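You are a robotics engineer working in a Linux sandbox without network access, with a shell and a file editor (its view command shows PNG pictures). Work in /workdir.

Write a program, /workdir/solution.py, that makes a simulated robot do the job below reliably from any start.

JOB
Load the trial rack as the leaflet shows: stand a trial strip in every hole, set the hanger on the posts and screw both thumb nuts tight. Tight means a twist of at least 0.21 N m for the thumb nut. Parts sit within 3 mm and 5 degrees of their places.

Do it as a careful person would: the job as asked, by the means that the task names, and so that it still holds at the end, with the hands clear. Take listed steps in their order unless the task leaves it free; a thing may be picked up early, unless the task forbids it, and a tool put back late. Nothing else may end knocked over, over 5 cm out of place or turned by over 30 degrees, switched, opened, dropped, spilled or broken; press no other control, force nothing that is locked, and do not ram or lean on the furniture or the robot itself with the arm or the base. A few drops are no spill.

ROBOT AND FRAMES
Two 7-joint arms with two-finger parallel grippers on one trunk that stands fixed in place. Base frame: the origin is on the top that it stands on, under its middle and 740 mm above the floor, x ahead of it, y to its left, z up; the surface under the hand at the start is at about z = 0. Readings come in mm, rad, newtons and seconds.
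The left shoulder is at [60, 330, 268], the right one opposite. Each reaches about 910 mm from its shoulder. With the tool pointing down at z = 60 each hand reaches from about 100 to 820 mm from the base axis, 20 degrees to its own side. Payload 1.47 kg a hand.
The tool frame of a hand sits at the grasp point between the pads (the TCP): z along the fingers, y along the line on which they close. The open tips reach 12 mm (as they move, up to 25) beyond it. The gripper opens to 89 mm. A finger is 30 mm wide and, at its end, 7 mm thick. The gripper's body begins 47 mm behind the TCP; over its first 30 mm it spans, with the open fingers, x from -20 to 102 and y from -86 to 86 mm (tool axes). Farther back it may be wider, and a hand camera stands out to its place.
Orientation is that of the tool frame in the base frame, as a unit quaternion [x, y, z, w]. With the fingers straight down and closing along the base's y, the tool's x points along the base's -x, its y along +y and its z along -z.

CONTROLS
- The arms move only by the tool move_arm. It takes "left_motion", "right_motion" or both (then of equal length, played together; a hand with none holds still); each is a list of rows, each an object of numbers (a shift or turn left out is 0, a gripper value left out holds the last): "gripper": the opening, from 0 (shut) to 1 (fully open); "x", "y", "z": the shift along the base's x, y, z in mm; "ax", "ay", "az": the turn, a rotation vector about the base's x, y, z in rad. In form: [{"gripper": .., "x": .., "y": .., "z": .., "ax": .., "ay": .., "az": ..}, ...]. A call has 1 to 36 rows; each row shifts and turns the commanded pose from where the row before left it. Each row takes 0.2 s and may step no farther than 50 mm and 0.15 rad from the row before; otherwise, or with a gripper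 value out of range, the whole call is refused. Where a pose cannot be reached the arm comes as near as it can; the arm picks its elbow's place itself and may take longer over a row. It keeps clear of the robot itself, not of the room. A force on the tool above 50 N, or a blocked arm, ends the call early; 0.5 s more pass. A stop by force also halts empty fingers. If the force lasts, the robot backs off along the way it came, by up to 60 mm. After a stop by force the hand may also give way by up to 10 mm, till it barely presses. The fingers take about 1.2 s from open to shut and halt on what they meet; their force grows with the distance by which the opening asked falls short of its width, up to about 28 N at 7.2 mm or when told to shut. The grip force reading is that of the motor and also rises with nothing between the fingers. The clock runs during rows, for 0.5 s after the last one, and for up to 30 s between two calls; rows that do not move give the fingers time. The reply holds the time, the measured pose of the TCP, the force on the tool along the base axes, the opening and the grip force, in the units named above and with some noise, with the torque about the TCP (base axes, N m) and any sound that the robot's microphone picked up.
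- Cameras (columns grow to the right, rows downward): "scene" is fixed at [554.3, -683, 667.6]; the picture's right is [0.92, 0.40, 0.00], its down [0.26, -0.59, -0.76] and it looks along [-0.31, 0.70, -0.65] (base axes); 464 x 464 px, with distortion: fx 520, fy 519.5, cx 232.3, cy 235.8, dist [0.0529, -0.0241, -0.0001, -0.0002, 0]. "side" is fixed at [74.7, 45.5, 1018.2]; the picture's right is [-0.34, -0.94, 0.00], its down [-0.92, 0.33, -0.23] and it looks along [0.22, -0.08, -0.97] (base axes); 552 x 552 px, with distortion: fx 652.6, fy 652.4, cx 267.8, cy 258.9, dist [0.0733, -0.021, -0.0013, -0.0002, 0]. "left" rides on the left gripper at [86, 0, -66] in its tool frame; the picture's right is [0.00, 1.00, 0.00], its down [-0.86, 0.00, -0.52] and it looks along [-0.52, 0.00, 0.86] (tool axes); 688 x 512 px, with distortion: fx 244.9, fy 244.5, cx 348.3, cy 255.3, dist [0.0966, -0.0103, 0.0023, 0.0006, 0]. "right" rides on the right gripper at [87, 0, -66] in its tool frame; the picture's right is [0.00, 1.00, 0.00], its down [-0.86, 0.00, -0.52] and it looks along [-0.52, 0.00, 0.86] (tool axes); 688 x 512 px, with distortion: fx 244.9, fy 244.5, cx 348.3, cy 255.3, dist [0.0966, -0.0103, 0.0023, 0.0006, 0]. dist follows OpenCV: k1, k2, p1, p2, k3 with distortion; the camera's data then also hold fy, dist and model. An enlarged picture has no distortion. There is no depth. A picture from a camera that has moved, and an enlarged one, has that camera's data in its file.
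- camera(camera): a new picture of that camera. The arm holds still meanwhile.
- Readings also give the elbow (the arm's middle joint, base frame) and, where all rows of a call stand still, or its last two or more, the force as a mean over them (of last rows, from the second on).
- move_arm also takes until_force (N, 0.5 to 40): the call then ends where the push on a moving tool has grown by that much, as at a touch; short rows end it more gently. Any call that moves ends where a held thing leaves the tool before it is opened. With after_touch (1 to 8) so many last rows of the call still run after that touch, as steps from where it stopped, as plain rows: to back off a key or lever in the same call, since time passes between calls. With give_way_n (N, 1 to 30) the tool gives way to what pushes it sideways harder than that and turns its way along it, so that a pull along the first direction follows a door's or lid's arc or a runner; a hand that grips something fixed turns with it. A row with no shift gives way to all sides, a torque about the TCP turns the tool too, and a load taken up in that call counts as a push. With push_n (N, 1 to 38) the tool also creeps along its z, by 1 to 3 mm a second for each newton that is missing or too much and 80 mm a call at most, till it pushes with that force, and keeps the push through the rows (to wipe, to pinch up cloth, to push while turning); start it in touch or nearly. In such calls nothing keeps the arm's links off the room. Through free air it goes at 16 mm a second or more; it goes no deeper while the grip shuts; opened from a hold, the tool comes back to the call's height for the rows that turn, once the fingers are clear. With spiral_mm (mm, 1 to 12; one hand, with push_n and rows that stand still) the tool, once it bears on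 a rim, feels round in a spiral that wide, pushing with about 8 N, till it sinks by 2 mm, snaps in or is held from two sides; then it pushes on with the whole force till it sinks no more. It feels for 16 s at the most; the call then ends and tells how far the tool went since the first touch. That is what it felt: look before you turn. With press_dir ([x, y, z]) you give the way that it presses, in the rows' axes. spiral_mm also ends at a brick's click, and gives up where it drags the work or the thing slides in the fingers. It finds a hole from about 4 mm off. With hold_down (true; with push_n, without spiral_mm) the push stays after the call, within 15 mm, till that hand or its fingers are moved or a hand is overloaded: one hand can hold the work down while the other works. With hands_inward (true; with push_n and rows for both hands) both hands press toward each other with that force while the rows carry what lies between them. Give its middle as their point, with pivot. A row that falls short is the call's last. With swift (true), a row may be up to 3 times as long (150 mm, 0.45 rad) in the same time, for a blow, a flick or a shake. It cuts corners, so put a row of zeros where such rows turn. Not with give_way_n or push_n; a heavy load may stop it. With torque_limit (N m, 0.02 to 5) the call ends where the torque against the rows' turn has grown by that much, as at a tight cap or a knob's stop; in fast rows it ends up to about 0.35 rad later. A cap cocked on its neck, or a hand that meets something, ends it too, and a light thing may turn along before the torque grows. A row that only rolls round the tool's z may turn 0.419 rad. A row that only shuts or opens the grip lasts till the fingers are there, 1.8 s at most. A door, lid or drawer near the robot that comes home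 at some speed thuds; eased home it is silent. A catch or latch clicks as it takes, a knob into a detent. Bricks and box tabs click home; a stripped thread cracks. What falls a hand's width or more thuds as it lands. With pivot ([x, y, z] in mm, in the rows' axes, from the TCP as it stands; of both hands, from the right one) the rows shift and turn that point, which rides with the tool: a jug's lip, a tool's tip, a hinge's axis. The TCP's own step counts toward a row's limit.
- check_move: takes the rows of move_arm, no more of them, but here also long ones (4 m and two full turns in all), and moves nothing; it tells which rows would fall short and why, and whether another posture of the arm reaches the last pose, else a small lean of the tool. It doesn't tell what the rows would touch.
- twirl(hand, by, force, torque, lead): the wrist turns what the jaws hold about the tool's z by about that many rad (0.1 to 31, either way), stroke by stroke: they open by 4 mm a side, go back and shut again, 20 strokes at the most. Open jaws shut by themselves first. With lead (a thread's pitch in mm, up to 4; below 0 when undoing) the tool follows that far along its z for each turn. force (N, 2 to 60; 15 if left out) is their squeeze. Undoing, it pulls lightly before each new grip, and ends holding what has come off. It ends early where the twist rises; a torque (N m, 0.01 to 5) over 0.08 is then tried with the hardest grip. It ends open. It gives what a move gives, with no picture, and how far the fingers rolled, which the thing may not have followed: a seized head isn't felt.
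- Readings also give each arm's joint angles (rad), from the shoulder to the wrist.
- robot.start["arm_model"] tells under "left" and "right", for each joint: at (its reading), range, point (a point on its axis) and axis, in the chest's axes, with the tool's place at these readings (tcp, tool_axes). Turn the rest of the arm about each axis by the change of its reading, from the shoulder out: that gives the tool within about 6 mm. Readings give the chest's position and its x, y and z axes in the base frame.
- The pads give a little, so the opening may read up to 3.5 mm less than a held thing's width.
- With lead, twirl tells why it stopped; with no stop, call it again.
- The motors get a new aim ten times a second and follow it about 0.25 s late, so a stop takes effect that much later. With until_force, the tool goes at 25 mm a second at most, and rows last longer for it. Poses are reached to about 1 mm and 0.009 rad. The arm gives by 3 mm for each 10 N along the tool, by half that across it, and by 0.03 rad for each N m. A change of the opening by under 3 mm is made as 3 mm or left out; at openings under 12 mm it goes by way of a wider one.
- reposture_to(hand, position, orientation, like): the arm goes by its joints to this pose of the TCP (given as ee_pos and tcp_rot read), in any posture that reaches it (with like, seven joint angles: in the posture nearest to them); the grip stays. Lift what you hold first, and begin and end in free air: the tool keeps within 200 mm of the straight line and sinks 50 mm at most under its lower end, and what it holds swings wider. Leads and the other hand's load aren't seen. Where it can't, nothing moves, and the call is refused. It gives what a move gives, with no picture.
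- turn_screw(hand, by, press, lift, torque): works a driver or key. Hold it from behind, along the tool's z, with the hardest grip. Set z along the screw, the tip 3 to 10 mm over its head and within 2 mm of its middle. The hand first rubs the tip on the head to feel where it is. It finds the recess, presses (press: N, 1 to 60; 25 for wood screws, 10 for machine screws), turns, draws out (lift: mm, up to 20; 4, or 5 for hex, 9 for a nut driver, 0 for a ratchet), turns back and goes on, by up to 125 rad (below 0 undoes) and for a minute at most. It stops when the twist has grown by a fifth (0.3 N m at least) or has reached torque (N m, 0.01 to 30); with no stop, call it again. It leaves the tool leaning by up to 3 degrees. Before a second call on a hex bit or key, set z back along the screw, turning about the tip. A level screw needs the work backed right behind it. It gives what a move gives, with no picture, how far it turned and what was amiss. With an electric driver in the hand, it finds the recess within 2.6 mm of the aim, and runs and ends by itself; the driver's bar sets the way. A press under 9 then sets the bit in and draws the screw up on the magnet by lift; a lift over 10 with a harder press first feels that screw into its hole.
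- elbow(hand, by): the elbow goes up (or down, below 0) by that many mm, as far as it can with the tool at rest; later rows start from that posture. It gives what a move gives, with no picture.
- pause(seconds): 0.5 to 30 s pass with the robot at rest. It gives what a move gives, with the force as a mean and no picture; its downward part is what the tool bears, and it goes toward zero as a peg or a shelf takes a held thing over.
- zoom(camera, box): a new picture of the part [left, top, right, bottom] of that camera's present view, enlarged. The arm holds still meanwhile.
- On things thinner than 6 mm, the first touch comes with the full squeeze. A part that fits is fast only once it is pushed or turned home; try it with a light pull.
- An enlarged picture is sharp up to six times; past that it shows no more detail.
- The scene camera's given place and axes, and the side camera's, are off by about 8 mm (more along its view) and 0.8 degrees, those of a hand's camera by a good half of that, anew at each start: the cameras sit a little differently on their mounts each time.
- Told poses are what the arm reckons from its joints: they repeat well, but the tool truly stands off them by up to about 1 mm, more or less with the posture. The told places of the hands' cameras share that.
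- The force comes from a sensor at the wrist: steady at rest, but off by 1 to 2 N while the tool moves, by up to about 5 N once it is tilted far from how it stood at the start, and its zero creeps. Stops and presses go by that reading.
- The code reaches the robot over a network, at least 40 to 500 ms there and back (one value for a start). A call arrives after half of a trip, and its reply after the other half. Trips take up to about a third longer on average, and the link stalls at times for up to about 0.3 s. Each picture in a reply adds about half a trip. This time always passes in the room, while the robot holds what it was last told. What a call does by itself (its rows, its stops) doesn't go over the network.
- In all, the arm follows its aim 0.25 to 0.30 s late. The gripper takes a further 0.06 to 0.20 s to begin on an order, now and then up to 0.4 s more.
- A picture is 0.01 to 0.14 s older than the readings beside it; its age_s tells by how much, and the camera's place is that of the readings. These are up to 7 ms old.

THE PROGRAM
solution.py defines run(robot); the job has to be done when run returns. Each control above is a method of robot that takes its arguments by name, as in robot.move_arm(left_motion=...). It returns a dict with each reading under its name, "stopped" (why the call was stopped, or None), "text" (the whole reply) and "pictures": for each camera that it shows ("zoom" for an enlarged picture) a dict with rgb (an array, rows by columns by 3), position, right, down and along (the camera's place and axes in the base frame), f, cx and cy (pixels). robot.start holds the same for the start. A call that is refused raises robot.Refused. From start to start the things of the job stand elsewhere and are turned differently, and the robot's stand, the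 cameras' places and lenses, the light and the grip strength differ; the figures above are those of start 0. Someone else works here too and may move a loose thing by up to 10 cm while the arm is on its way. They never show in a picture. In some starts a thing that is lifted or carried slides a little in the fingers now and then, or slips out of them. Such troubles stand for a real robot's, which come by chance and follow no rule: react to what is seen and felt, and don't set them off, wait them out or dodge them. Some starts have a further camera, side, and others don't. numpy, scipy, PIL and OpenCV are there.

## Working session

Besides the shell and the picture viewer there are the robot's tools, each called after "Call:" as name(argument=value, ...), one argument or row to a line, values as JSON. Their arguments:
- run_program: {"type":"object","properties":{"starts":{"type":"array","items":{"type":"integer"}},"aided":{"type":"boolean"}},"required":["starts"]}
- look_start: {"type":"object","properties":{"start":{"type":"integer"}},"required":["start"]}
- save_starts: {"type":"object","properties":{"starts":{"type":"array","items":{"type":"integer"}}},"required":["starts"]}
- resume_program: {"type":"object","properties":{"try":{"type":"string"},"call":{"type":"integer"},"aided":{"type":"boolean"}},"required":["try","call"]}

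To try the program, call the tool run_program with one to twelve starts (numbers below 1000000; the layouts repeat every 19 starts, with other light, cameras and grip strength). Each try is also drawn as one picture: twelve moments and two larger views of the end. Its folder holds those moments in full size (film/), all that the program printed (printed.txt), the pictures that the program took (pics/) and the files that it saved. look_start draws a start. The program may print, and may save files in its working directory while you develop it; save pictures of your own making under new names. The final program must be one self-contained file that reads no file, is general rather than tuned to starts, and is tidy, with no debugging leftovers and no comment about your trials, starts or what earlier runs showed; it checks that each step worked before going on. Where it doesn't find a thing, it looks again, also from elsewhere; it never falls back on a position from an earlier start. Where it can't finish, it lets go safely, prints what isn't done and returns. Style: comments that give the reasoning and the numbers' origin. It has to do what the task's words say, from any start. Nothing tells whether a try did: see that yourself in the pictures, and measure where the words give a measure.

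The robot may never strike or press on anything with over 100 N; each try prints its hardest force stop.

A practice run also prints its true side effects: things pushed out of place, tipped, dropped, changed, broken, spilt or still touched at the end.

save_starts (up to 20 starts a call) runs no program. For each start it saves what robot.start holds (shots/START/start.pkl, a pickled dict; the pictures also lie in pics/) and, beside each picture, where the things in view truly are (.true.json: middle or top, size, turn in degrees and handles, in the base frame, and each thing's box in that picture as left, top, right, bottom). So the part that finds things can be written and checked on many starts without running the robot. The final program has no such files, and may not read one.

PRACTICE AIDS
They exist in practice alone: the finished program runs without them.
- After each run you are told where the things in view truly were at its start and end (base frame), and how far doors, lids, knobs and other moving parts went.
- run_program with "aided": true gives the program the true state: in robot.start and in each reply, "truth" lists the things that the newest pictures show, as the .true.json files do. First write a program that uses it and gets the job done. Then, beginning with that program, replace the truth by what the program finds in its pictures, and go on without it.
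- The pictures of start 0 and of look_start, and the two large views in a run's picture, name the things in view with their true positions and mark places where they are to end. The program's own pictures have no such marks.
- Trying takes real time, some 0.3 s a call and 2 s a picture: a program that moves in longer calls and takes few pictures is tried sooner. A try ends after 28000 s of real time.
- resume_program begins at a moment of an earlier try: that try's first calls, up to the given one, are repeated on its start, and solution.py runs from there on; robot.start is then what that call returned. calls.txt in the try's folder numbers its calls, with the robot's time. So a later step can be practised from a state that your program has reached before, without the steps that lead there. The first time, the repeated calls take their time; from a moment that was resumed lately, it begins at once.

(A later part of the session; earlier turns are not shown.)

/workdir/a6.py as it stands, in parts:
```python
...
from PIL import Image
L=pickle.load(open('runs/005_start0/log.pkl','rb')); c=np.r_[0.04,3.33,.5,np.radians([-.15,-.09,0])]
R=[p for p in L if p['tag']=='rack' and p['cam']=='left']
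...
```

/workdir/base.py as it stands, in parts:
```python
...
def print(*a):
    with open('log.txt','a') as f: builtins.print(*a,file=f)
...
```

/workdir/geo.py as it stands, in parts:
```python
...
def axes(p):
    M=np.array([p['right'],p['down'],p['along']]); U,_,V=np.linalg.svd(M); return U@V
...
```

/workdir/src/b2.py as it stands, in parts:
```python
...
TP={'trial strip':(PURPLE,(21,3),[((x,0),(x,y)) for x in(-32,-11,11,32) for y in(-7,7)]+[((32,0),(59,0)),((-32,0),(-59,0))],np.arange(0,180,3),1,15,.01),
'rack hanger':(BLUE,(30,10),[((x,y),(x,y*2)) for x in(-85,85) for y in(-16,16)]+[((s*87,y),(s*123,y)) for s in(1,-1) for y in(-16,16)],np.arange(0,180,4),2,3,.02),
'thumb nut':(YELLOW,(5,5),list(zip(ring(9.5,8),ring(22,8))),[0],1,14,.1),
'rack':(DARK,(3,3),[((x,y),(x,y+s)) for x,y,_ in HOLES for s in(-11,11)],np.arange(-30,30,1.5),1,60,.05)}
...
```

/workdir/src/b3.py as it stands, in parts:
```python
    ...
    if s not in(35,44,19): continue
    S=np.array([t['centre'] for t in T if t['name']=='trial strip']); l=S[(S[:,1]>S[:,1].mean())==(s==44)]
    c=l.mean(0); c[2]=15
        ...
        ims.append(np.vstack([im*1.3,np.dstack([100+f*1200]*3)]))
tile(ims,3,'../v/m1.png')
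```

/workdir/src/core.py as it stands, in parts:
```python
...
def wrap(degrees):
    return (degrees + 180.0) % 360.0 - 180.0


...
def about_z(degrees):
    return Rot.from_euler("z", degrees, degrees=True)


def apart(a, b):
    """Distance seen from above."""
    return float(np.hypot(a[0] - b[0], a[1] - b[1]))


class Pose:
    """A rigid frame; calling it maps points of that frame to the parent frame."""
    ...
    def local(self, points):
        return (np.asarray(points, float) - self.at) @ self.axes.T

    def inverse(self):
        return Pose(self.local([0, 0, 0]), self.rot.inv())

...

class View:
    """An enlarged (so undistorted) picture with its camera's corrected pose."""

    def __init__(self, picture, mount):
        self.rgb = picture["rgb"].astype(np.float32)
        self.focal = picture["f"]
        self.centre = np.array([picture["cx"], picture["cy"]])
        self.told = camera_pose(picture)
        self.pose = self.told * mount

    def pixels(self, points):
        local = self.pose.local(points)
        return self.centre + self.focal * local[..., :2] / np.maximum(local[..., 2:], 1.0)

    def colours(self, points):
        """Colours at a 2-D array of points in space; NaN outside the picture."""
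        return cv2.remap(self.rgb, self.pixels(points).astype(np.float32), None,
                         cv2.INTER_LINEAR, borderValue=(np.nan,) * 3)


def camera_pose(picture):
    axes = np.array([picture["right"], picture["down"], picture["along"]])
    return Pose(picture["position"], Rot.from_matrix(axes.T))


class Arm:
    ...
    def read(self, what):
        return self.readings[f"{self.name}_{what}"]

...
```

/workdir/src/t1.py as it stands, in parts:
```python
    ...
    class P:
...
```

View /workdir/v/m1.png

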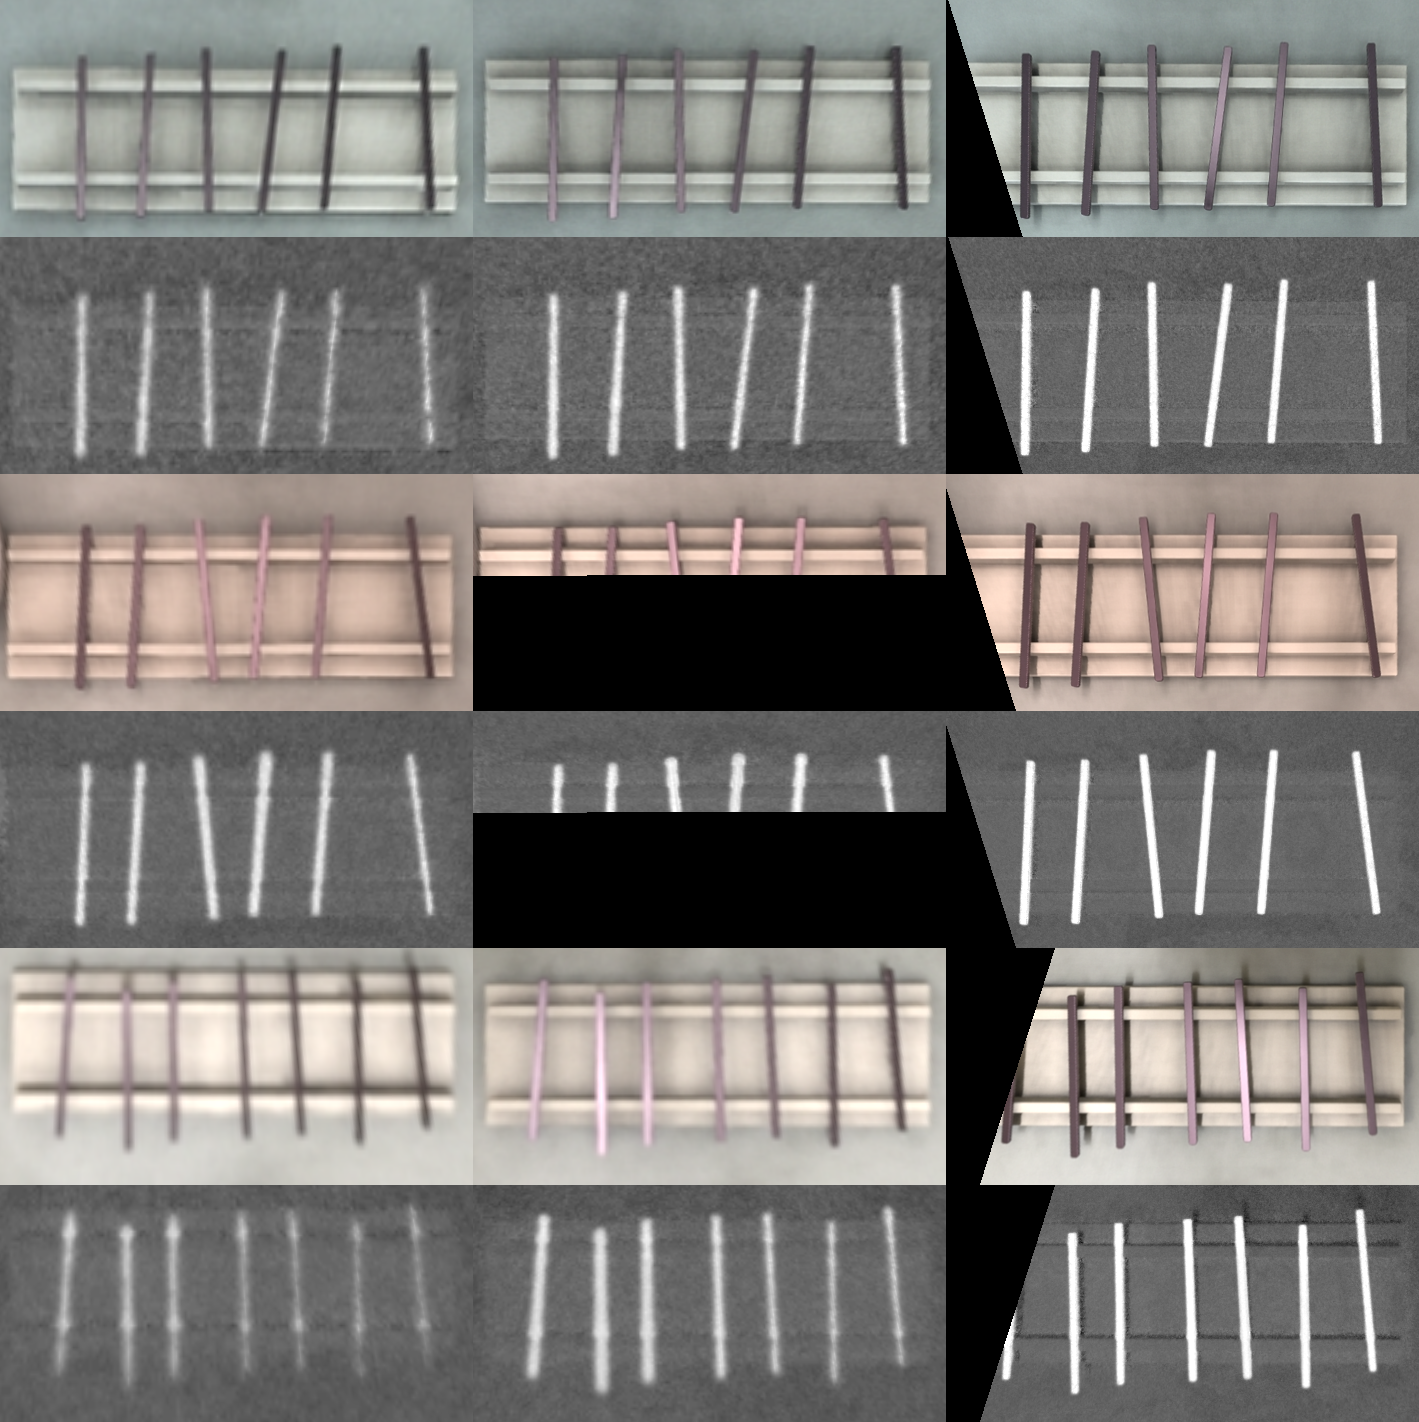

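```bash
cd /workdir/src && python3 - <<'E'
s=open('core.py').read()
a=s.index('class View:'); b=s.index('def camera_pose')
s=s[:a]+'''class View:
    """An enlarged (so undistorted) picture with its camera's corrected pose."""

    def __init__(self, picture, mount):
        self.rgb = cv2.GaussianBlur(picture["rgb"].astype(np.float32), (0, 0), 0.7)
        self.lens = np.array([[picture["f"], 0, picture["cx"]],
                              [0, picture["f"], picture["cy"]], [0, 0, 1]])
        self.told = camera_pose(picture)
        self.pose = self.told * mount

    def sample(self, tint, points):
        """The tint at a 2-D array of points in space; NaN outside the picture."""
        rays = self.pose.local(points) @ self.lens.T
        pixels = rays[..., :2] / np.maximum(rays[..., 2:], 1.0)
        return cv2.remap(tint(self.rgb), pixels.astype(np.float32), None, cv2.INTER_LINEAR,
                         borderValue=np.nan)


'''+s[b:]
open('core.py','w').write(s)
E
cat > vis.py <<'E'


# Tints are differences of log colour: a camera's gain and cast only add a constant to them,
# so a part's contrast with what lies round it is the same in any light, glare included.
def purple(rgb):
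    return np.log(rgb + 8) @ np.float32([0.5, -1, 0.5])


def blue(rgb):
    return np.log(rgb + 8) @ np.float32([0, -1, 1])


def yellow(rgb):
    return np.log(rgb + 8) @ np.float32([0.5, 0.5, -1])


def dark(rgb):
    grey = rgb.mean(axis=2)
    return -grey / np.median(grey)


def ring(radius, count):
    angles = np.arange(count) * 2 * np.pi / count
    return radius * np.c_[np.cos(angles), np.sin(angles), np.zeros(count)]


def circle(centre, radius, count, sense=1):
    """Outline samples: rows of a point and the direction in which the tint falls there."""
    return np.c_[centre + ring(radius, count), ring(sense, count)]


def two_sides(axis, half, positions, sense=1):
    """Outline samples of the two straight edges at +-half on that axis."""
    out, along = np.eye(3)[axis], np.eye(3)[1 - axis]
    return np.array([np.r_[side * half * out + position * along, side * sense * out]
                     for side in (1, -1) for position in positions])


def nudge(values):
    return Pose(values[:3], Rot.from_rotvec(values[3:], degrees=True))


class Shape:
    """A flat face of a part, in a frame at its middle with z out of the face.

    For the search, each pair of `probes` names a patch that has at least `contrast` more of
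    the tint than another. The exact pose comes from the edges along the `outline`."""

    def __init__(self, name, tint, contrast, patch, probes, turns, outline, grain=1.0):
        self.name, self.tint, self.contrast = name, tint, contrast
        self.turns, self.outline, self.grain = turns, np.vstack(outline), grain
        self.patch = tuple(int(side / grain) // 2 * 2 + 1 for side in patch)
        self.probes = np.round(np.array(probes)[..., :2] / grain).astype(int)

    def spot(self, view, centre, radius):
        """Level poses, at the height of `centre` and within `radius` of it, where the face
        shows; the clearest first."""
        image = self.tint(view.rgb)
        blank = float(np.median(image))
        margin, half = np.abs(self.probes).max(), int(radius / self.grain)
        size = 2 * (half + margin) + 1
        found = []
        for turn in self.turns:
            frame = Pose(centre, about_z(turn))
            seen = view.pose.inverse() * frame
            corner = seen(np.array([1, 1, 0]) * -(half + margin) * self.grain)
            above = cv2.warpPerspective(
                image, view.lens @ np.c_[seen.axes[:2].T * self.grain, corner], (size, size),
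                flags=cv2.INTER_LINEAR | cv2.WARP_INVERSE_MAP, borderValue=blank)
            above = cv2.blur(above, self.patch)
            patches = [[above[margin + y:size - margin + y, margin + x:size - margin + x]
                        for x, y in pair] for pair in self.probes]
            contrasts = np.array([inside - outside for inside, outside in patches])
            score = np.where(contrasts.min(0) > self.contrast, contrasts.mean(0), 0)
            peaks = (score > 0) & (score == cv2.dilate(score, np.ones((9, 9))))
            for row, column in np.argwhere(peaks):
                at = frame(np.array([column - half, row - half, 0]) * self.grain)
                found.append((score[row, column], Pose(at, frame.rot)))
        extent = np.abs(self.outline[:, :2]).max(0) + 3
        poses = []
        for _, pose in sorted(found, key=lambda item: -item[0]):
            if all((np.abs(other.local(pose.at)[:2]) > extent).any() for other in poses):
                poses.append(pose)
        return [pose for pose in poses if apart(pose.at, centre) <= radius]

    def edges(self, view, pose, reach):
        """The outline points that have an edge within reach, each with the normal (camera
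        axes) of the plane of sight through that edge."""
        points, falls = pose(self.outline[:, :3]), pose.rot.apply(self.outline[:, 3:])
        offsets = np.linspace(-1.5 * reach, 1.5 * reach, 61)
        profiles = view.sample(self.tint, points[:, None] + offsets[:, None] * falls[:, None])
        windows = np.lib.stride_tricks.sliding_window_view(profiles, 21, axis=1)
        drops = np.nan_to_num(windows[..., :10].mean(2) - windows[..., 11:].mean(2))
        best, drop = drops.argmax(1), drops.max(1)
        clear = ((drop > max(self.contrast, 0.4 * np.quantile(drop, 0.8)))
                 & (best > 0) & (best < drops.shape[1] - 1))
        sights = points + offsets[best + 10, None] * falls - view.pose.at
        normals = np.cross(sights, np.cross(falls, pose.axes[2])) @ view.pose.axes.T
        normals /= np.linalg.norm(normals, axis=1, keepdims=True)
        return self.outline[clear, :3], normals[clear]

    def fit(self, views, guess, doubt, reaches=(4, 2, 1)):
        """The pose that brings the outline onto its edges, and the share of the outline that
        then lies within 0.5 mm of one. `doubt` tells how far off the guess may be, along (mm)
        and about (degrees) its own axes."""
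        def misses(scaled):
            moved = guess * nudge(scaled * doubt)
            return np.concatenate([edge_misses(view.pose, moved, found)
                                   for view, found in zip(views, edges)])

        scaled = np.zeros(6)
        for reach in reaches:
            edges = [self.edges(view, guess * nudge(scaled * doubt), reach) for view in views]
            scaled = least_squares(lambda x: np.r_[soften(misses(x), reach / 4), 0.3 * x], scaled).x
        share = np.sum(np.abs(misses(scaled)) < 0.5) / len(self.outline) / len(views)
        return guess * nudge(scaled * doubt), share


def edge_misses(camera, pose, edges):
    points, normals = edges
    return np.sum(camera.local(pose(points)) * normals, axis=1)


def soften(misses, scale):
    """Residuals whose squares give Cauchy's loss, so that stray edges count for little."""
    return np.sign(misses) * scale * np.sqrt(np.log1p((misses / scale) ** 2))
E
cat > shp.py <<'E'


# Sizes in mm, measured in pictures of the kit and by touch. The rack's frame lies in the middle
# of its top plate, with x toward the row of six holes, which the leaflet fills first.
PLATE_Z = 60.0
HOLES = np.array([[11, 22 * (i - 2.5), 0] for i in range(6)]
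                 + [[-11, 22 * (3 - i), 0] for i in range(7)])
RACK = Shape("rack", dark, 0.12, (3, 3),
             [(hole, hole + [0, y, 0]) for hole in HOLES for y in (-11, 11)],
             np.arange(-30, 30, 1.5), [circle(hole, 3.2, 16) for hole in HOLES])
STRIP = Shape("strip", purple, 0.035, (21, 3),
              [((x, 0), (x, y)) for x in (-34, -11, 11, 34) for y in (-7, 7)]
              + [((34, 0), (57, 0)), ((-34, 0), (-57, 0))], np.arange(0, 180, 3),
              [two_sides(1, 2.5, np.arange(-40, 41, 4)), two_sides(0, 45, np.linspace(-1.2, 1.2, 7))])
HANGER = Shape("hanger", blue, 0.035, (30, 10),
               [((x, y), (x, 2 * y)) for x in (-87, 87) for y in (-16, 16)]
               + [((x, y), (1.4 * x, y)) for x in (-87, 87) for y in (-16, 16)], np.arange(0, 180, 3),
               [two_sides(1, 24, np.arange(-100, 101, 8)), two_sides(0, 105, np.arange(-20, 21, 4)),
                circle([93, 0, 0], 3.75, 16, -1), circle([-93, 0, 0], 3.75, 16, -1)], grain=2.0)
NUT = Shape("nut", yellow, 0.3, (5, 5), list(zip(ring(10, 8), ring(22, 8))), [0],
            [circle([0, 0, 0], 14, 36), circle([0, 0, 0], 3, 12, -1)])


def calibrate(views, racks):
    """The camera's offset on its mount, and the rack's pose, that explain all the views."""
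    edges = [RACK.edges(view, rack, 1) for view, rack in zip(views, racks)]

    def unpack(x):
        return nudge(x[:6]), Pose([x[6], x[7], PLATE_Z], about_z(x[8]))

    def misses(x):
        mount, rack = unpack(x)
        parts = [soften(edge_misses(view.told * mount, rack, found), 1.0)
                 for view, found in zip(views, edges)]
        return np.concatenate(parts + [x[:3] / 2, x[3:6] * 5])

    return unpack(least_squares(misses, np.r_[np.zeros(6), racks[0].at[:2], racks[0].yaw]).x)
E
cat > ds.py <<'E'
import glob,pickle,os,time
D=os.path.dirname(os.path.abspath(__file__))
exec(open(D+'/main.py').read() if os.path.exists(D+'/main.py') else ''.join(open(D+'/'+f).read() for f in('core.py','vis.py','shp.py')))
np.set_printoptions(precision=2,suppress=True,linewidth=170)
I=Pose([0,0,0])
def load(pat='../runs/01[67]_start*'):
    for d in sorted(glob.glob(pat)):
        L,T=pickle.load(open(d+'/log.pkl','rb'))[:2]; yield int(d.split('start')[1]),L,T
def tile(ims,cols,out):
    h=max(i.shape[0] for i in ims); w=max(i.shape[1] for i in ims); rows=-(-len(ims)//cols)
    W=np.zeros((rows*h,cols*w,3),np.uint8)
    for k,i in enumerate(ims):
        i=np.nan_to_num(i).clip(0,255).astype(np.uint8); i=i if i.ndim==3 else np.dstack([i]*3)
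        W[k//cols*h:k//cols*h+i.shape[0],k%cols*w:k%cols*w+i.shape[1]]=i
    cv2.imwrite(out,W[...,::-1])
def patch(v,pose,hx,hy,res,tint=None):
    x,y=np.meshgrid(np.arange(-hx,hx,res),np.arange(hy,-hy,-res)); return v.sample(tint or(lambda r:r),pose(np.dstack([x,y,0*x])))
six=lambda p:np.r_[p.at,p.rot.as_rotvec(degrees=True)]
E
cat > b4.py <<'E'
from ds import *
M={}; ims=[]
for s,L,T in load():
    S=np.array([t['centre'] for t in T if t['name']=='trial strip']); l=S[S[:,1]>S[:,1].mean()]
    C=[(l[:,0].min()+l[:,0].max())/2+4,l[:,1].mean()-234,60]
    for cam in('left','right'):
        t0=time.time(); P=[p for p in L if p['tag']=='cal' and p['cam']==cam]; V=[View(p,I) for p in P]; R=[];W=[];sh=[]
        for v in V:
            f=RACK.spot(v,C,30)
            if f: r,q=RACK.fit([v],f[0],(5,5,8,1,1,2),(2,1,1)); R.append(r); W.append(v); sh.append(q)
        m,r=calibrate(W,R); M[s,cam]=(six(m),six(r))
        e=[RACK.fit([View(p,m)],r,(2,2,0,0,0,1),(2,1))[0] for p in P]
        print(s,cam[0],len(W),round(min(sh),2),six(m),r.at[:2],round(r.yaw,2),'res',np.array([apart(x.at,r.at) for x in e]),'%.1f'%(time.time()-t0))
        if s in(19,21) and cam=='right': ims+=[patch(View(P[k],m),r*Pose([0,0,0],about_z(90)),125,45,1/3) for k in(0,2)]
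pickle.dump(M,open('mounts.pkl','wb'))
for s,L,T in load():
    p=[p for p in L if p['tag']=='rack hanger'][0]; t=[t for t in T if t['name']=='rack hanger'][0]; v=View(p,nudge(M[s,p['cam']][0]))
    f=HANGER.spot(v,t['centre'][:2]+[3],100); h,q=HANGER.fit([v],f[0],(5,5,5,0,0,3)); print(s,'H',len(f),h.at-(t['centre'][:2]+[0]),round(wrap(2*(h.yaw-t['yaw']))/2,1),round(q,2),end=' ')
    if s in(19,21): ims.append(patch(v,h,125,45,1/3))
    for p in [p for p in L if p['tag']=='thumb nut']:
        v=View(p,nudge(M[s,p['cam']][0])); c=v.pose(v.pose.local([0,0,0])*0+np.linalg.solve(v.lens,[344,256,1])); c=v.pose.at+(c-v.pose.at)*(14-v.pose.at[2])/(c-v.pose.at)[2]
        t=min([t for t in T if t['name']=='thumb nut'],key=lambda t:apart(t['centre'],c)); f=NUT.spot(v,t['centre'][:2]+[14],100)
        if f: h,q=NUT.fit([v],f[0],(5,5,0,0,0,0)); print('N',len(f),h.at-(t['centre'][:2]+[0]),round(q,2),end=' ')
        else: print('N none',end=' ')
    print()
for i in ims:
    i[::30,::3]=(255,255,0); i[::3,15::30]=(255,255,0)
tile(ims,2,'../v/m1.png')
E
python3 b4.py
```

```text
19 l 5 0.97 [-1.87 -4.03 -5.89  0.45  0.02  0.04] [354.29 -21.4 ] -0.02 res [0.08 0.04 0.06 0.07 0.13] 0.7
19 r 5 1.0 [ 6.57  2.87  4.65 -0.22 -0.34 -0.33] [354.62 -20.77] -0.0 res [0.09 0.11 0.11 0.05 0.09] 0.6
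20 l 5 0.89 [-0.05 -7.33  2.38 -0.32 -0.13 -0.1 ] [304.94 -18.3 ] -0.38 res [0.06 0.12 0.24 0.09 0.09] 0.7
20 r 5 0.99 [1.4  1.62 1.37 0.33 0.26 0.14] [304.92 -19.43] 0.0 res [0.18 0.17 0.1  0.2  0.14] 0.6
21 l 5 0.89 [1.91 2.49 6.38 0.04 0.59 0.3 ] [303.51 -17.62] 0.57 res [0.33 0.14 0.21 0.38 0.38] 0.6
21 r 5 0.99 [ 1.17 -2.36  0.03  0.1   0.2   0.13] [304.54 -18.29] -0.13 res [0.19 0.16 0.27 0.22 0.09] 0.6
28 l 5 0.95 [ 3.86 -2.6   0.34  0.29 -0.05 -0.1 ] [355.74 -19.23] -0.08 res [0.12 0.08 0.06 0.09 0.05] 0.5
28 r 5 1.0 [-1.42  2.67  2.19 -0.1  -0.14 -0.06] [355.2  -19.38] 0.2 res [0.07 0.09 0.07 0.06 0.05] 0.5
30 l 5 0.99 [ 1.94  1.72  5.68  0.33 -0.19 -0.15] [304.99 -21.44] 0.21 res [0.08 0.07 0.17 0.03 0.13] 0.7
30 r 5 1.0 [ 4.96 -6.55 -6.05 -0.25  0.38  0.12] [305.99 -20.17] 0.03 res [0.12 0.13 0.02 0.1  0.07] 0.5
32 l 5 1.0 [ 0.34  1.14  0.38 -0.21  0.17  0.09] [ 305.57 -121.86] 0.15 res [0.19 0.17 0.09 0.16 0.06] 0.6
32 r 5 1.0 [-1.83  3.09 -0.39  0.12  0.17  0.14] [ 304.52 -120.1 ] -0.16 res [0.09 0.12 0.08 0.12 0.05] 0.5
35 l 5 1.0 [-0.04 -3.78  6.26 -0.05  0.05  0.02] [ 253.45 -121.25] -0.09 res [0.18 0.03 0.2  0.22 0.16] 0.6
35 r 5 1.0 [ 2.65  0.63  3.58 -0.23 -0.19 -0.15] [ 254.27 -120.87] 0.08 res [0.21 0.18 0.02 0.23 0.2 ] 0.5
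44 l 5 0.91 [-0.93 -1.42  1.24 -0.63 -0.36 -0.21] [354.28 -71.07] 0.05 res [0.15 0.12 0.05 0.08 0.12] 0.6
44 r 5 0.98 [-1.   -1.04 -2.96  0.12 -0.26 -0.12] [353.79 -71.2 ] 0.36 res [0.25 0.24 0.16 0.24 0.05] 0.5
48 l 5 0.99 [ 3.08 -0.09  0.36 -0.06 -0.22 -0.21] [352.72  80.54] 0.24 res [0.2  0.1  0.05 0.23 0.15] 0.5
48 r 5 0.96 [-2.16 -3.29  9.3   0.12  0.01  0.05] [353.93  80.54] -0.13 res [0.23 0.02 0.2  0.22 0.23] 0.6
19 H 1 [ 1.4  -1.24  5.74] 0.2 0.4 N 1 [ 0.13  0.59 14.  ] 0.08 N 1 [-0.37 -1.99 14.  ] 0.08 
20 H 1 [0.04 0.35 4.77] -0.4 0.37 N 1 [ 0.4   3.04 14.  ] 0.02 N 1 [ 0.61  1.01 14.  ] 0.15 
21 H 4 [0.41 1.98 2.94] 0.2 0.04 N 1 [-1.35  2.68 14.  ] 0.4 N 1 [ 0.55  2.13 14.  ] 0.35 
28 H 1 [1.63 0.53 4.13] 0.3 0.25 N 1 [ 1.66  1.34 14.  ] 0.15 N 1 [-0.   -0.53 14.  ] 0.08 
30 H 1 [ 0.38 -1.12  3.85] 0.1 0.12 N 1 [ 0. -1. 14.] 0.0 N 1 [ 2.39  0.56 14.  ] 0.19 
32 H 1 [0.36 0.11 4.7 ] -0.0 0.44 N 1 [ 0. -2. 14.] 0.0 N 1 [-0.88 -0.99 14.  ] 0.23 
35 H 2 [ 0.98 -0.22  5.94] -0.2 0.25 N 1 [-1. -1. 14.] 0.0 N 1 [-0.49 -2.58 14.  ] 0.1 
44 H 1 [-1.2  17.93  3.75] 0.4 0.15 N 1 [-0.56 -1.08 14.  ] 0.02 N 1 [-1.21 -0.27 14.  ] 0.33 
48 H 1 [-1.16  0.32  6.06] -0.1 0.35 N 1 [-1.89  2.07 14.  ] 0.27 N 1 [-2.74  2.44 14.  ] 0.35 
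```

View /workdir/v/m1.png

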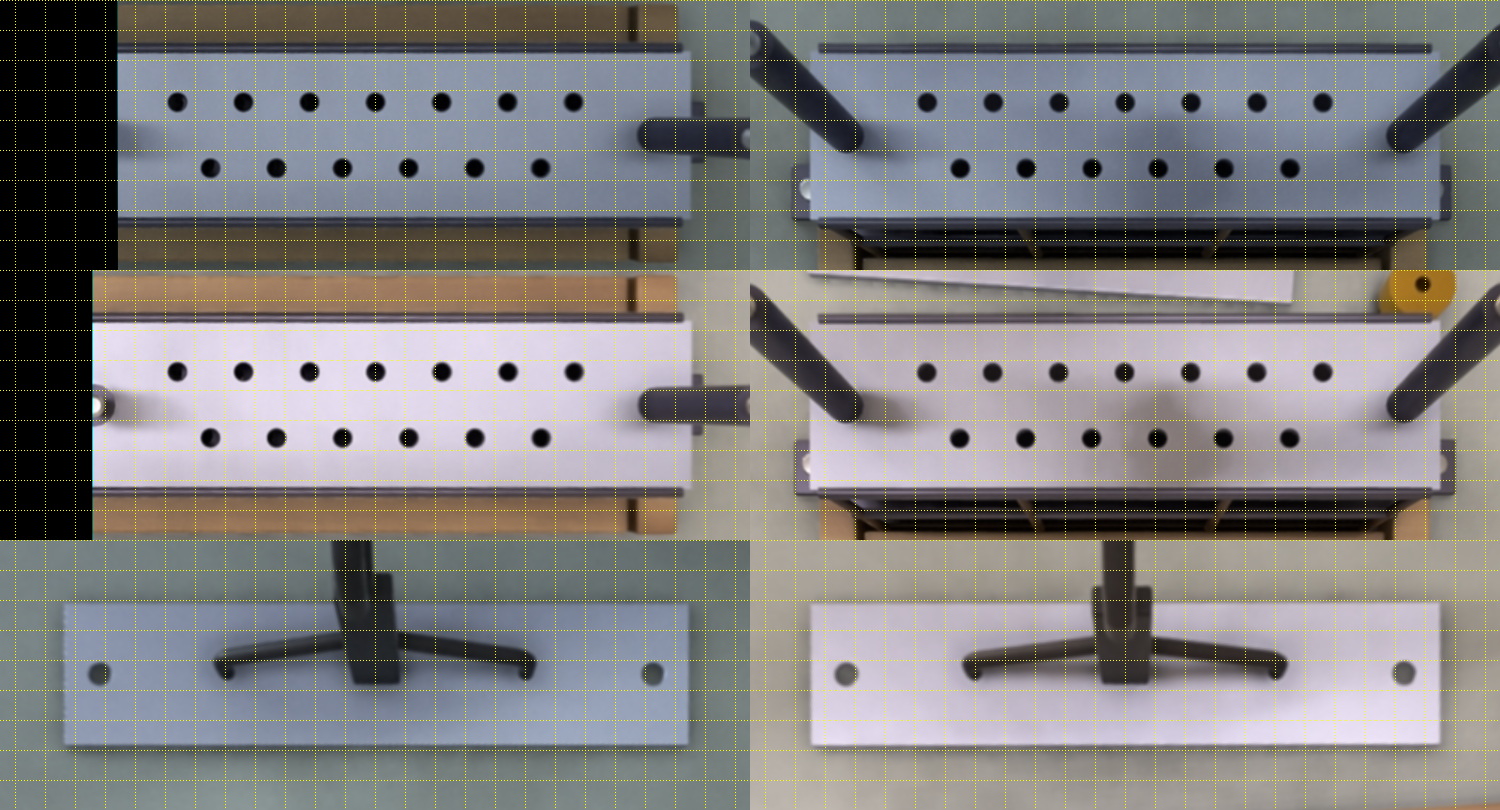

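```bash
cd /workdir/src && cat > b5.py <<'E'
from ds import *
M=pickle.load(open('mounts.pkl','rb')); ims=[]
for s,L,T in load():
    if s not in(19,21,44,30): continue
    p=[p for p in L if p['tag']=='rack hanger'][0]; t=[t for t in T if t['name']=='rack hanger'][0]; v=View(p,nudge(M[s,p['cam']][0]))
    h=Pose(t['centre'][:2]+[3],about_z(t['yaw'])); a=patch(v,h,125,40,.4,blue); a=100+(a-np.nanmedian(a))*1000
    print(s,[len(HANGER.edges(v,h,r)[0]) for r in(4,2,1)],len(HANGER.outline),edge_misses(v.pose,h,HANGER.edges(v,h,4))[::4])
    p=[p for p in L if p['tag']=='thumb nut'][0]; v=View(p,nudge(M[s,p['cam']][0]))
    t=min([t for t in T if t['name']=='thumb nut'],key=lambda t:apart(t['centre'],v.pose.at)); h=Pose(t['centre'][:2]+[14])
    b=patch(v,h,20,20,.2,yellow); b=60+(b-np.nanmedian(b))*150
    print([len(NUT.edges(v,h,r)[0]) for r in(4,2,1)],edge_misses(v.pose,h,NUT.edges(v,h,4))[::3])
    ims.append(np.hstack([np.dstack([np.hstack([a,b])]*3),patch(v,h,20,20,.2)]))
tile(ims,1,'../v/m1.png')
E
python3 b5.py
```

```text
19 [103, 100, 38] 106 [-0.37 -0.37 -0.37  0.    0.    0.19  1.17  1.17  0.97  0.97  0.78  0.58  0.58 -0.39 -0.19  0.94  1.12  1.12  1.89  0.78  0.    1.18  1.77  1.84  0.39  0.74]
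[48, 48, 7] [ 0.2   0.   -0.6  -0.8  -0.59 -0.58 -0.38 -0.   -0.2  -0.    0.    0.2   0.78  0.2   0.58 -0.2 ]
21 [104, 75, 3] 106 [-0.38 -0.19 -0.    0.38  0.38  0.76  0.59  0.59  0.39  0.39  0.2   0.    0.    2.29  2.29  2.1  -1.71 -1.71 -1.16  0.58  2.71  1.74 -1.54  2.12  2.68  1.16]
[42, 16, 4] [-1.96 -0.79  0.8   2.2   2.56  2.32  1.15 -0.39 -1.97 -3.   -3.38 -2.95 -1.6   3.8 ]
30 [106, 89, 13] 106 [ 0.    0.39  0.39  0.39  0.39  1.18  0.59  0.38  0.38  0.19  0.19 -0.    0.19  1.14  1.14  1.71 -0.57 -0.95 -0.95 -0.2   1.5   1.6   0.    0.19  1.8   1.87 -0.6 ]
[37, 30, 0] [-0.19 -1.18 -1.6  -1.74 -1.47 -0.9  -0.37  0.    0.6   1.18  2.84  1.88  0.39]
44 [104, 94, 14] 106 [-1.37 -1.18 -1.18 -0.98 -0.78 -0.39 -0.39  1.7   1.51  1.51  1.32  1.14  0.95  0.57  0.38  0.57 -0.   -0.    0.77  1.55  0.77  0.19  0.77  2.32  1.73 -0.77]
[47, 40, 0] [-0.78 -1.57 -1.59 -1.4  -0.79 -0.19  0.57  1.16  1.18  0.6  -0.   -0.39  2.7   0.2  -0.58  1.59]
```

View /workdir/v/m1.png

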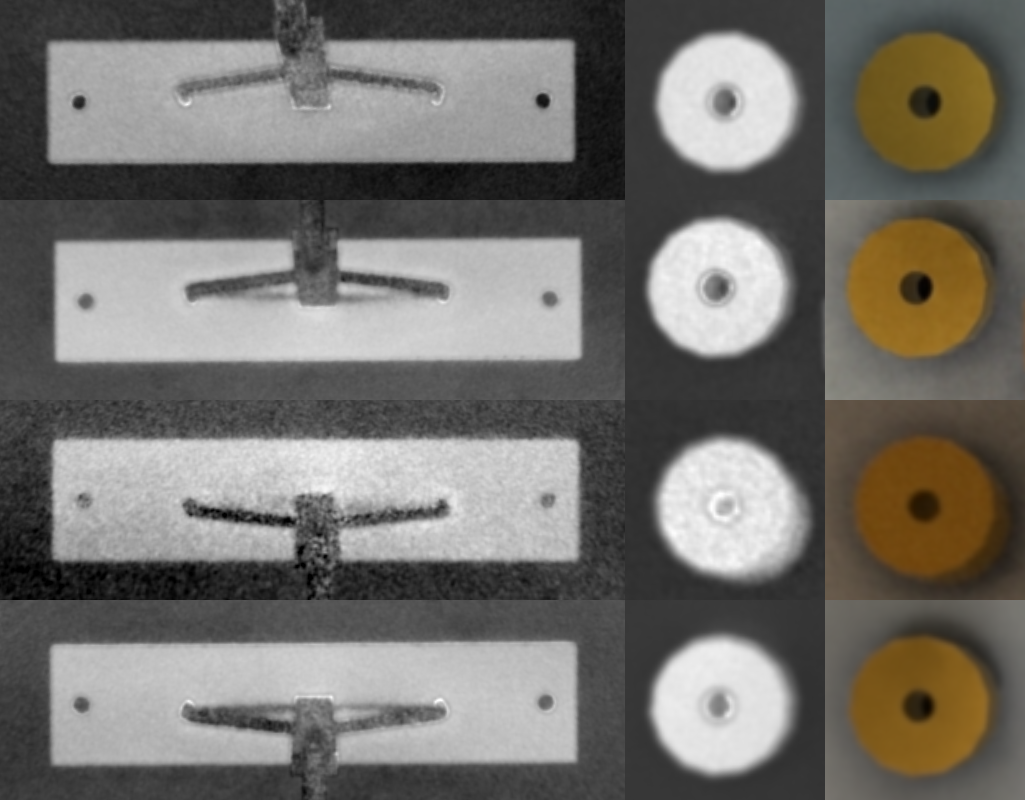

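```bash
cd /workdir/src && python3 - <<'E'
s=open('vis.py').read()
a=s.index('    def edges('); b=s.index('def edge_misses')
s=s[:a]+'''    def edges(self, view, pose, reach):
        """The outline points that have an edge within reach, each with the normal (camera
        axes) of the plane of sight through that edge. Far from the edge, only the tint tells
        it from others; close to it, the plain step in colour is sharper."""
        points, falls = pose(self.outline[:, :3]), pose.rot.apply(self.outline[:, 3:])
        offsets = np.arange(-10 * reach - 12, 10 * reach + 13) / 10
        profiles = view.sample(self.tint if reach > 1 else colour,
                               points[:, None] + offsets[:, None] * falls[:, None])
        windows = np.lib.stride_tricks.sliding_window_view(profiles, 25, axis=1)
        drops = np.nan_to_num(windows[..., :12].mean(-1) - windows[..., 13:].mean(-1))
        if drops.ndim == 3:
            drops = np.linalg.norm(drops, axis=2)
        best, drop = drops.argmax(1), drops.max(1)
        clear = ((drop > max(0.03, 0.25 * np.quantile(drop, 0.8)))
                 & (best > 0) & (best < drops.shape[1] - 1))
        sights = points + offsets[best + 12, None] * falls - view.pose.at
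        normals = np.cross(sights, np.cross(falls, pose.axes[2])) @ view.pose.axes.T
        normals /= np.linalg.norm(normals, axis=1, keepdims=True)
        return self.outline[clear, :3], normals[clear]

    def fit(self, views, guess, doubt, reaches=(4, 2, 1, 1)):
        """The pose that brings the outline onto its edges, and the share of the outline that
        then lies within 0.6 mm of one. `doubt` tells how far off the guess may be, along (mm)
        and about (degrees) its own axes."""
        def misses(scaled):
            moved = guess * nudge(scaled * doubt)
            return np.concatenate([edge_misses(view.pose, moved, found)
                                   for view, found in zip(views, edges)])

        def residuals(step):
            return np.r_[soften(misses(scaled + step), reach / 4), 0.3 * (scaled + step)]

        scaled = np.zeros(6)
        for reach in reaches:
            edges = [self.edges(view, guess * nudge(scaled * doubt), reach) for view in views]
            scaled = scaled + least_squares(residuals, np.zeros(6)).x
        share = np.sum(np.abs(misses(scaled)) < 0.6) / len(self.outline) / len(views)
        return guess * nudge(scaled * doubt), share


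'''+s[b:]
s=s.replace('''def dark(rgb):
    grey = rgb.mean(axis=2)
    return -grey / np.median(grey)
''','''def colour(rgb):
    return rgb / np.median(rgb[::4, ::4])


def dark(rgb):
    return -colour(rgb).mean(axis=2)
''')
open('vis.py','w').write(s)
E
cat >> b4.py <<'E'
for s,L,T in load():
    P=[p for p in L if p['tag']=='strip']
    for a,b in(P[:2],P[2:]):
        V=[View(p,nudge(M[s,p['cam']][0])) for p in(a,b)]; c=V[0].told.at-[0,86*(1 if a['cam']=='left' else -1),0]
        t=min([t for t in T if t['name']=='trial strip'],key=lambda t:apart(t['centre'],c))
        f=STRIP.spot(V[0],t['centre'][:2]+[9],100); g=min(f,key=lambda q:apart(q.at,c))
        h,q=STRIP.fit(V[:1],g,(5,5,15,0,0,3)); h2,q2=STRIP.fit(V,h,(5,5,15,0,8,3))
        print(s,len(f),h.at-(t['centre'][:2]+[0]),round(q,2),h2.at-(t['centre'][:2]+[0]),round(q2,2),round(np.degrees(h2.axes[0,2]),1),round(wrap(2*(h2.yaw-t['yaw']))/2,1))
E
python3 b4.py | tail -30
```

```text
44 r 5 1.0 [-1.01 -1.02 -2.99  0.12 -0.26 -0.12] [353.79 -71.2 ] 0.36 res [0.26 0.24 0.17 0.24 0.06] 0.4
48 l 5 1.0 [ 3.07 -0.08  0.34 -0.06 -0.22 -0.21] [352.72  80.53] 0.24 res [0.2  0.1  0.06 0.23 0.15] 0.4
48 r 5 1.0 [-2.15 -3.27  9.29  0.12  0.01  0.05] [353.93  80.54] -0.13 res [0.23 0.02 0.2  0.22 0.22] 0.4
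19 H 1 [-0.08 -0.82  2.65] 0.2 0.96 N 1 [-0.05 -0.32 14.  ] 1.0 N 1 [-0.84 -1.24 14.  ] 1.0 
20 H 1 [-1.1   0.24  2.51] -0.4 0.93 N 1 [ 0.3   2.04 14.  ] 1.0 N 1 [-0.34  0.35 14.  ] 1.0 
21 H 4 [-0.52  2.01  2.3 ] 0.3 0.86 N 1 [-1.73  2.55 14.  ] 1.0 N 1 [-0.2   1.79 14.  ] 1.0 
28 H 1 [ 0.79 -0.05  1.84] 0.6 0.97 N 1 [ 1.25  0.54 14.  ] 1.0 N 1 [ 0.18  0.6  14.  ] 1.0 
30 H 1 [-0.25 -1.26  2.59] 0.0 0.98 N 1 [-0.15 -1.18 14.  ] 1.0 N 1 [ 1.18  0.49 14.  ] 1.0 
32 H 1 [-0.98 -0.28  2.21] -0.1 0.96 N 1 [ 0.1  -1.81 14.  ] 1.0 N 1 [-0.79 -0.21 14.  ] 1.0 
35 H 2 [-0.4  -0.4   2.84] -0.2 0.98 N 1 [-1.07 -0.95 14.  ] 1.0 N 1 [-0.58 -1.52 14.  ] 1.0 
44 H 1 [-0.67 14.39  4.69] 0.3 0.25 N 1 [-1.29 -1.11 14.  ] 1.0 N 1 [-1.74 -0.44 14.  ] 1.0 
48 H 1 [-2.25  0.94  2.65] -0.0 0.94 N 1 [-2.19  1.11 14.  ] 1.0 N 1 [-2.77  1.47 14.  ] 1.0 
19 4 [-0.87  0.25 17.04] 0.75 [-0.13  0.35 17.  ] 0.67 0.4 0.7
19 4 [-0.51 -1.48 16.9 ] 0.88 [-0.42 -1.16 16.35] 0.95 -0.3 0.3
20 4 [-0.35 -4.66  3.43] 0.55 [-0.32 -4.24 -0.48] 0.54 -6.7 0.0
20 4 [-0.42  1.79 14.6 ] 0.64 [ 0.24  2.15 12.15] 0.84 2.7 0.2
21 4 [-2.64  1.01 10.41] 0.7 [-1.92  0.89 11.39] 0.62 -3.1 2.0
21 4 [-0.2   0.08 18.31] 0.73 [-0.33  2.27 11.68] 0.73 3.4 -0.4
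28 4 [ 0.24  0.24 14.72] 0.66 [ 0.66 -0.77 10.68] 0.63 -3.6 1.2
28 4 [ 0.47  1.54 13.99] 0.66 [ 0.39  2.07 11.51] 0.83 2.7 0.5
30 4 [-0.48 -3.04 11.79] 0.55 [-0.17 -1.21 14.76] 0.66 -0.7 0.8
30 5 [ 1.13 -1.42 17.93] 0.89 [ 1.06  0.04 13.81] 0.93 1.4 0.3
32 4 [ 0.19 -2.96 12.11] 0.7 [ 1.35 -1.09 15.93] 0.74 0.2 0.5
32 4 [-0.2  -1.18 17.67] 0.71 [ 0.04 -0.31 14.49] 0.89 1.3 0.1
35 4 [-2.44 -1.94 13.98] 0.7 [-1.11 -1.48 13.44] 0.71 -1.9 0.3
35 4 [-1.1  -0.21 14.31] 0.68 [-1.15 -0.49 14.69] 0.8 0.6 0.5
44 4 [-1.44 -3.45  4.12] 0.59 [-1.39 -3.18  8.79] 0.67 -4.8 0.8
44 4 [-2.01  0.4  14.83] 0.84 [-1.57  0.34 14.9 ] 0.62 0.0 0.8
48 4 [-3.09  1.11 16.7 ] 0.68 [-1.82  1.06 15.88] 0.71 -0.1 0.1
48 4 [-1.52  1.22 14.23] 0.7 [-0.81  1.32 13.58] 0.7 1.4 0.1
```

```bash
cd /workdir/src && python3 - <<'E'
s=open('vis.py').read()
s=s.replace("score = np.where(contrasts.min(0) > self.contrast, contrasts.mean(0), 0)","score = (contrasts.min(0) > self.contrast) / np.mean(contrasts.clip(0.01) ** -2, axis=0)")
s=s.replace("turns, outline, grain=1.0):","turns, outline, thickness, grain=1.0):")
s=s.replace("self.turns, self.outline, self.grain = turns, np.vstack(outline), grain","self.turns, self.outline = turns, np.vstack(outline)\n        self.thickness, self.grain = thickness, grain")
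s=s.replace('''        points, falls = pose(self.outline[:, :3]), pose.rot.apply(self.outline[:, 3:])
''','''        outline, falls = self.outline[:, :3].copy(), pose.rot.apply(self.outline[:, 3:])
        if reach > 1:  # a side that faces the camera has the tint too
            outline[np.sum(falls * (view.pose.at - pose(outline)), axis=1) > 0, 2] = -self.thickness
        points = pose(outline)
''').replace("return self.outline[clear, :3], normals","return outline[clear], normals")
open('vis.py','w').write(s)
s=open('shp.py').read()
s=s.replace("for hole in HOLES])","for hole in HOLES], 0)").replace("1.2, 7))])","1.2, 7))], 2)").replace("16, -1)], grain","16, -1)], 3, grain").replace("12, -1)])","12, -1)], 14)")
open('shp.py','w').write(s)
s=open('b4.py').read()
s=s.replace("(5,5,15,0,0,3))","(5,5,15,0,0,3),(6,3,2))").replace("(5,5,15,0,8,3))","(5,5,15,0,8,3),(6,3,2))")
open('b4.py','w').write(s)
E
python3 b4.py | tail -27
```

```text
19 H 1 [-0.08 -0.82  2.65] 0.2 0.96 N 1 [-0.65 -0.31 14.  ] 0.29 N 1 [-0.83 -1.24 14.  ] 1.0 
20 H 1 [-1.11  0.23  2.48] -0.4 0.94 N 1 [ 0.3   2.03 14.  ] 1.0 N 1 [-0.36  0.35 14.  ] 1.0 
21 H 4 [-0.51  2.01  2.26] 0.3 0.92 N 1 [-3.72  2.15 14.  ] 0.19 N 1 [-0.18  1.82 14.  ] 1.0 
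28 H 1 [0.73 0.11 1.85] 0.8 0.88 N 1 [ 1.25  0.52 14.  ] 1.0 N 1 [ 0.17  0.59 14.  ] 1.0 
30 H 1 [-0.25 -1.25  2.61] 0.0 0.98 N 1 [-0.19 -1.18 14.  ] 0.98 N 1 [ 1.2   0.48 14.  ] 1.0 
32 H 1 [-0.97 -0.27  2.23] -0.1 0.96 N 1 [-2.91 -2.46 14.  ] 0.21 N 1 [-0.79 -0.2  14.  ] 1.0 
35 H 2 [-0.4  -0.4   2.84] -0.2 0.98 N 1 [-1.28 -1.03 14.  ] 0.65 N 1 [-0.58 -1.51 14.  ] 1.0 
44 H 1 [-1.92 -0.36  2.18] 0.3 0.75 N 1 [-1.66 -1.13 14.  ] 0.35 N 1 [-1.74 -0.42 14.  ] 1.0 
48 H 1 [-2.25  0.95  2.65] -0.0 0.93 N 1 [-2.19  1.12 14.  ] 1.0 N 1 [-2.76  1.45 14.  ] 1.0 
19 4 [-0.4  -1.6  12.52] 1.0 [-0.42 -0.53 16.67] 1.0 2.0 0.4
19 4 [-0.41  0.11 13.1 ] 1.0 [-0.41 -0.44 15.87] 1.0 -1.6 0.4
20 4 [ 0.26  1.48 13.34] 1.0 [ 0.11  2.42 17.02] 0.92 2.0 -0.2
20 4 [-0.15  1.54 14.35] 0.96 [-0.02  1.45 15.17] 0.82 -0.5 0.4
21 4 [-1.93  2.   13.78] 1.0 [-1.77  2.67 17.54] 0.92 2.6 0.7
21 4 [-0.21  1.97 13.67] 1.0 [-0.26  1.79 14.64] 0.99 -0.5 -0.5
28 4 [ 0.94  0.39 13.75] 1.0 [ 0.94  0.82 15.65] 1.0 1.0 0.0
28 4 [ 0.75  1.33 13.42] 1.0 [ 0.66  0.83 15.84] 0.88 -1.5 0.6
30 4 [-0.09 -2.02 12.54] 1.0 [-0.12 -1.28 16.03] 0.89 1.8 0.4
30 5 [ 1.19  0.87 12.65] 0.95 [ 1.09  0.3  14.78] 0.89 -0.9 0.4
32 4 [ 0.76 -2.06 12.88] 1.0 [ 0.92 -1.05 17.38] 0.83 2.6 0.3
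32 4 [-0.16  0.45 13.72] 1.0 [-0.08  0.49 13.91] 1.0 0.2 0.2
35 4 [-1.74 -1.5  13.85] 1.0 [-1.59 -1.09 15.67] 0.9 0.9 0.0
35 4 [-1.07 -0.24 13.43] 1.0 [-1.11 -1.12 17.67] 0.98 -2.6 0.5
44 4 [-0.7  -1.48 13.64] 1.0 [-0.79 -1.35 14.62] 0.97 0.9 0.3
44 4 [-1.54  0.32 13.98] 1.0 [-1.51 -0.06 15.79] 0.99 -1.1 0.8
48 4 [-2.44 -0.23 12.87] 1.0 [-2.3   0.55 16.41] 0.95 1.9 -0.1
48 4 [-0.9   1.25 13.02] 0.98 [-0.8   0.33 17.02] 0.99 -2.2 0.3
```

```bash
cd /workdir/src && sed -i 's/12, -1)\], 14)/12, -1)], 0)/' shp.py && cat > b6.py <<'E'
from ds import *
M=pickle.load(open('mounts.pkl','rb')); ims=[]; top=[]
for s,L,T in load():
    t=[t for t in T if t['name']=='rack hanger'][0]
    h=Pose(t['centre'][:2]+[0],about_z(t['yaw']))
    V=[View(p,nudge(M[s,p['cam']][0])) for p in L]
    if s in(28,32,48):
      for v in [V[4],V[9]]:
        F=h*Pose([0,0,90],Rot.from_matrix(np.array([[0,1,0],[0,0,1],[1,0,0]]).T))
        i=patch(v,F,40,50,1/3)*1.4; i[::30,::3]=(255,255,0); i[::3,::30]=(255,255,0); ims.append(i)
    if s in(19,28,35,32,48,20):
        r=M[s,'left'][1]; i=np.vstack([patch(V[3],Pose([r[0]+150,r[1]+200,0]),180,200,1.5),patch(V[8],Pose([r[0]+150,r[1]-200,0]),180,200,1.5)])*1.3
        for x in(100,150,200): i[::4,int((x+30)/1.5)]=(255,0,0)
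        top.append(i)
tile([np.vstack([a,b]) for a,b in zip(ims,top)],6,'../v/m1.png')
E
python3 b6.py
```

```text
(no output)
```

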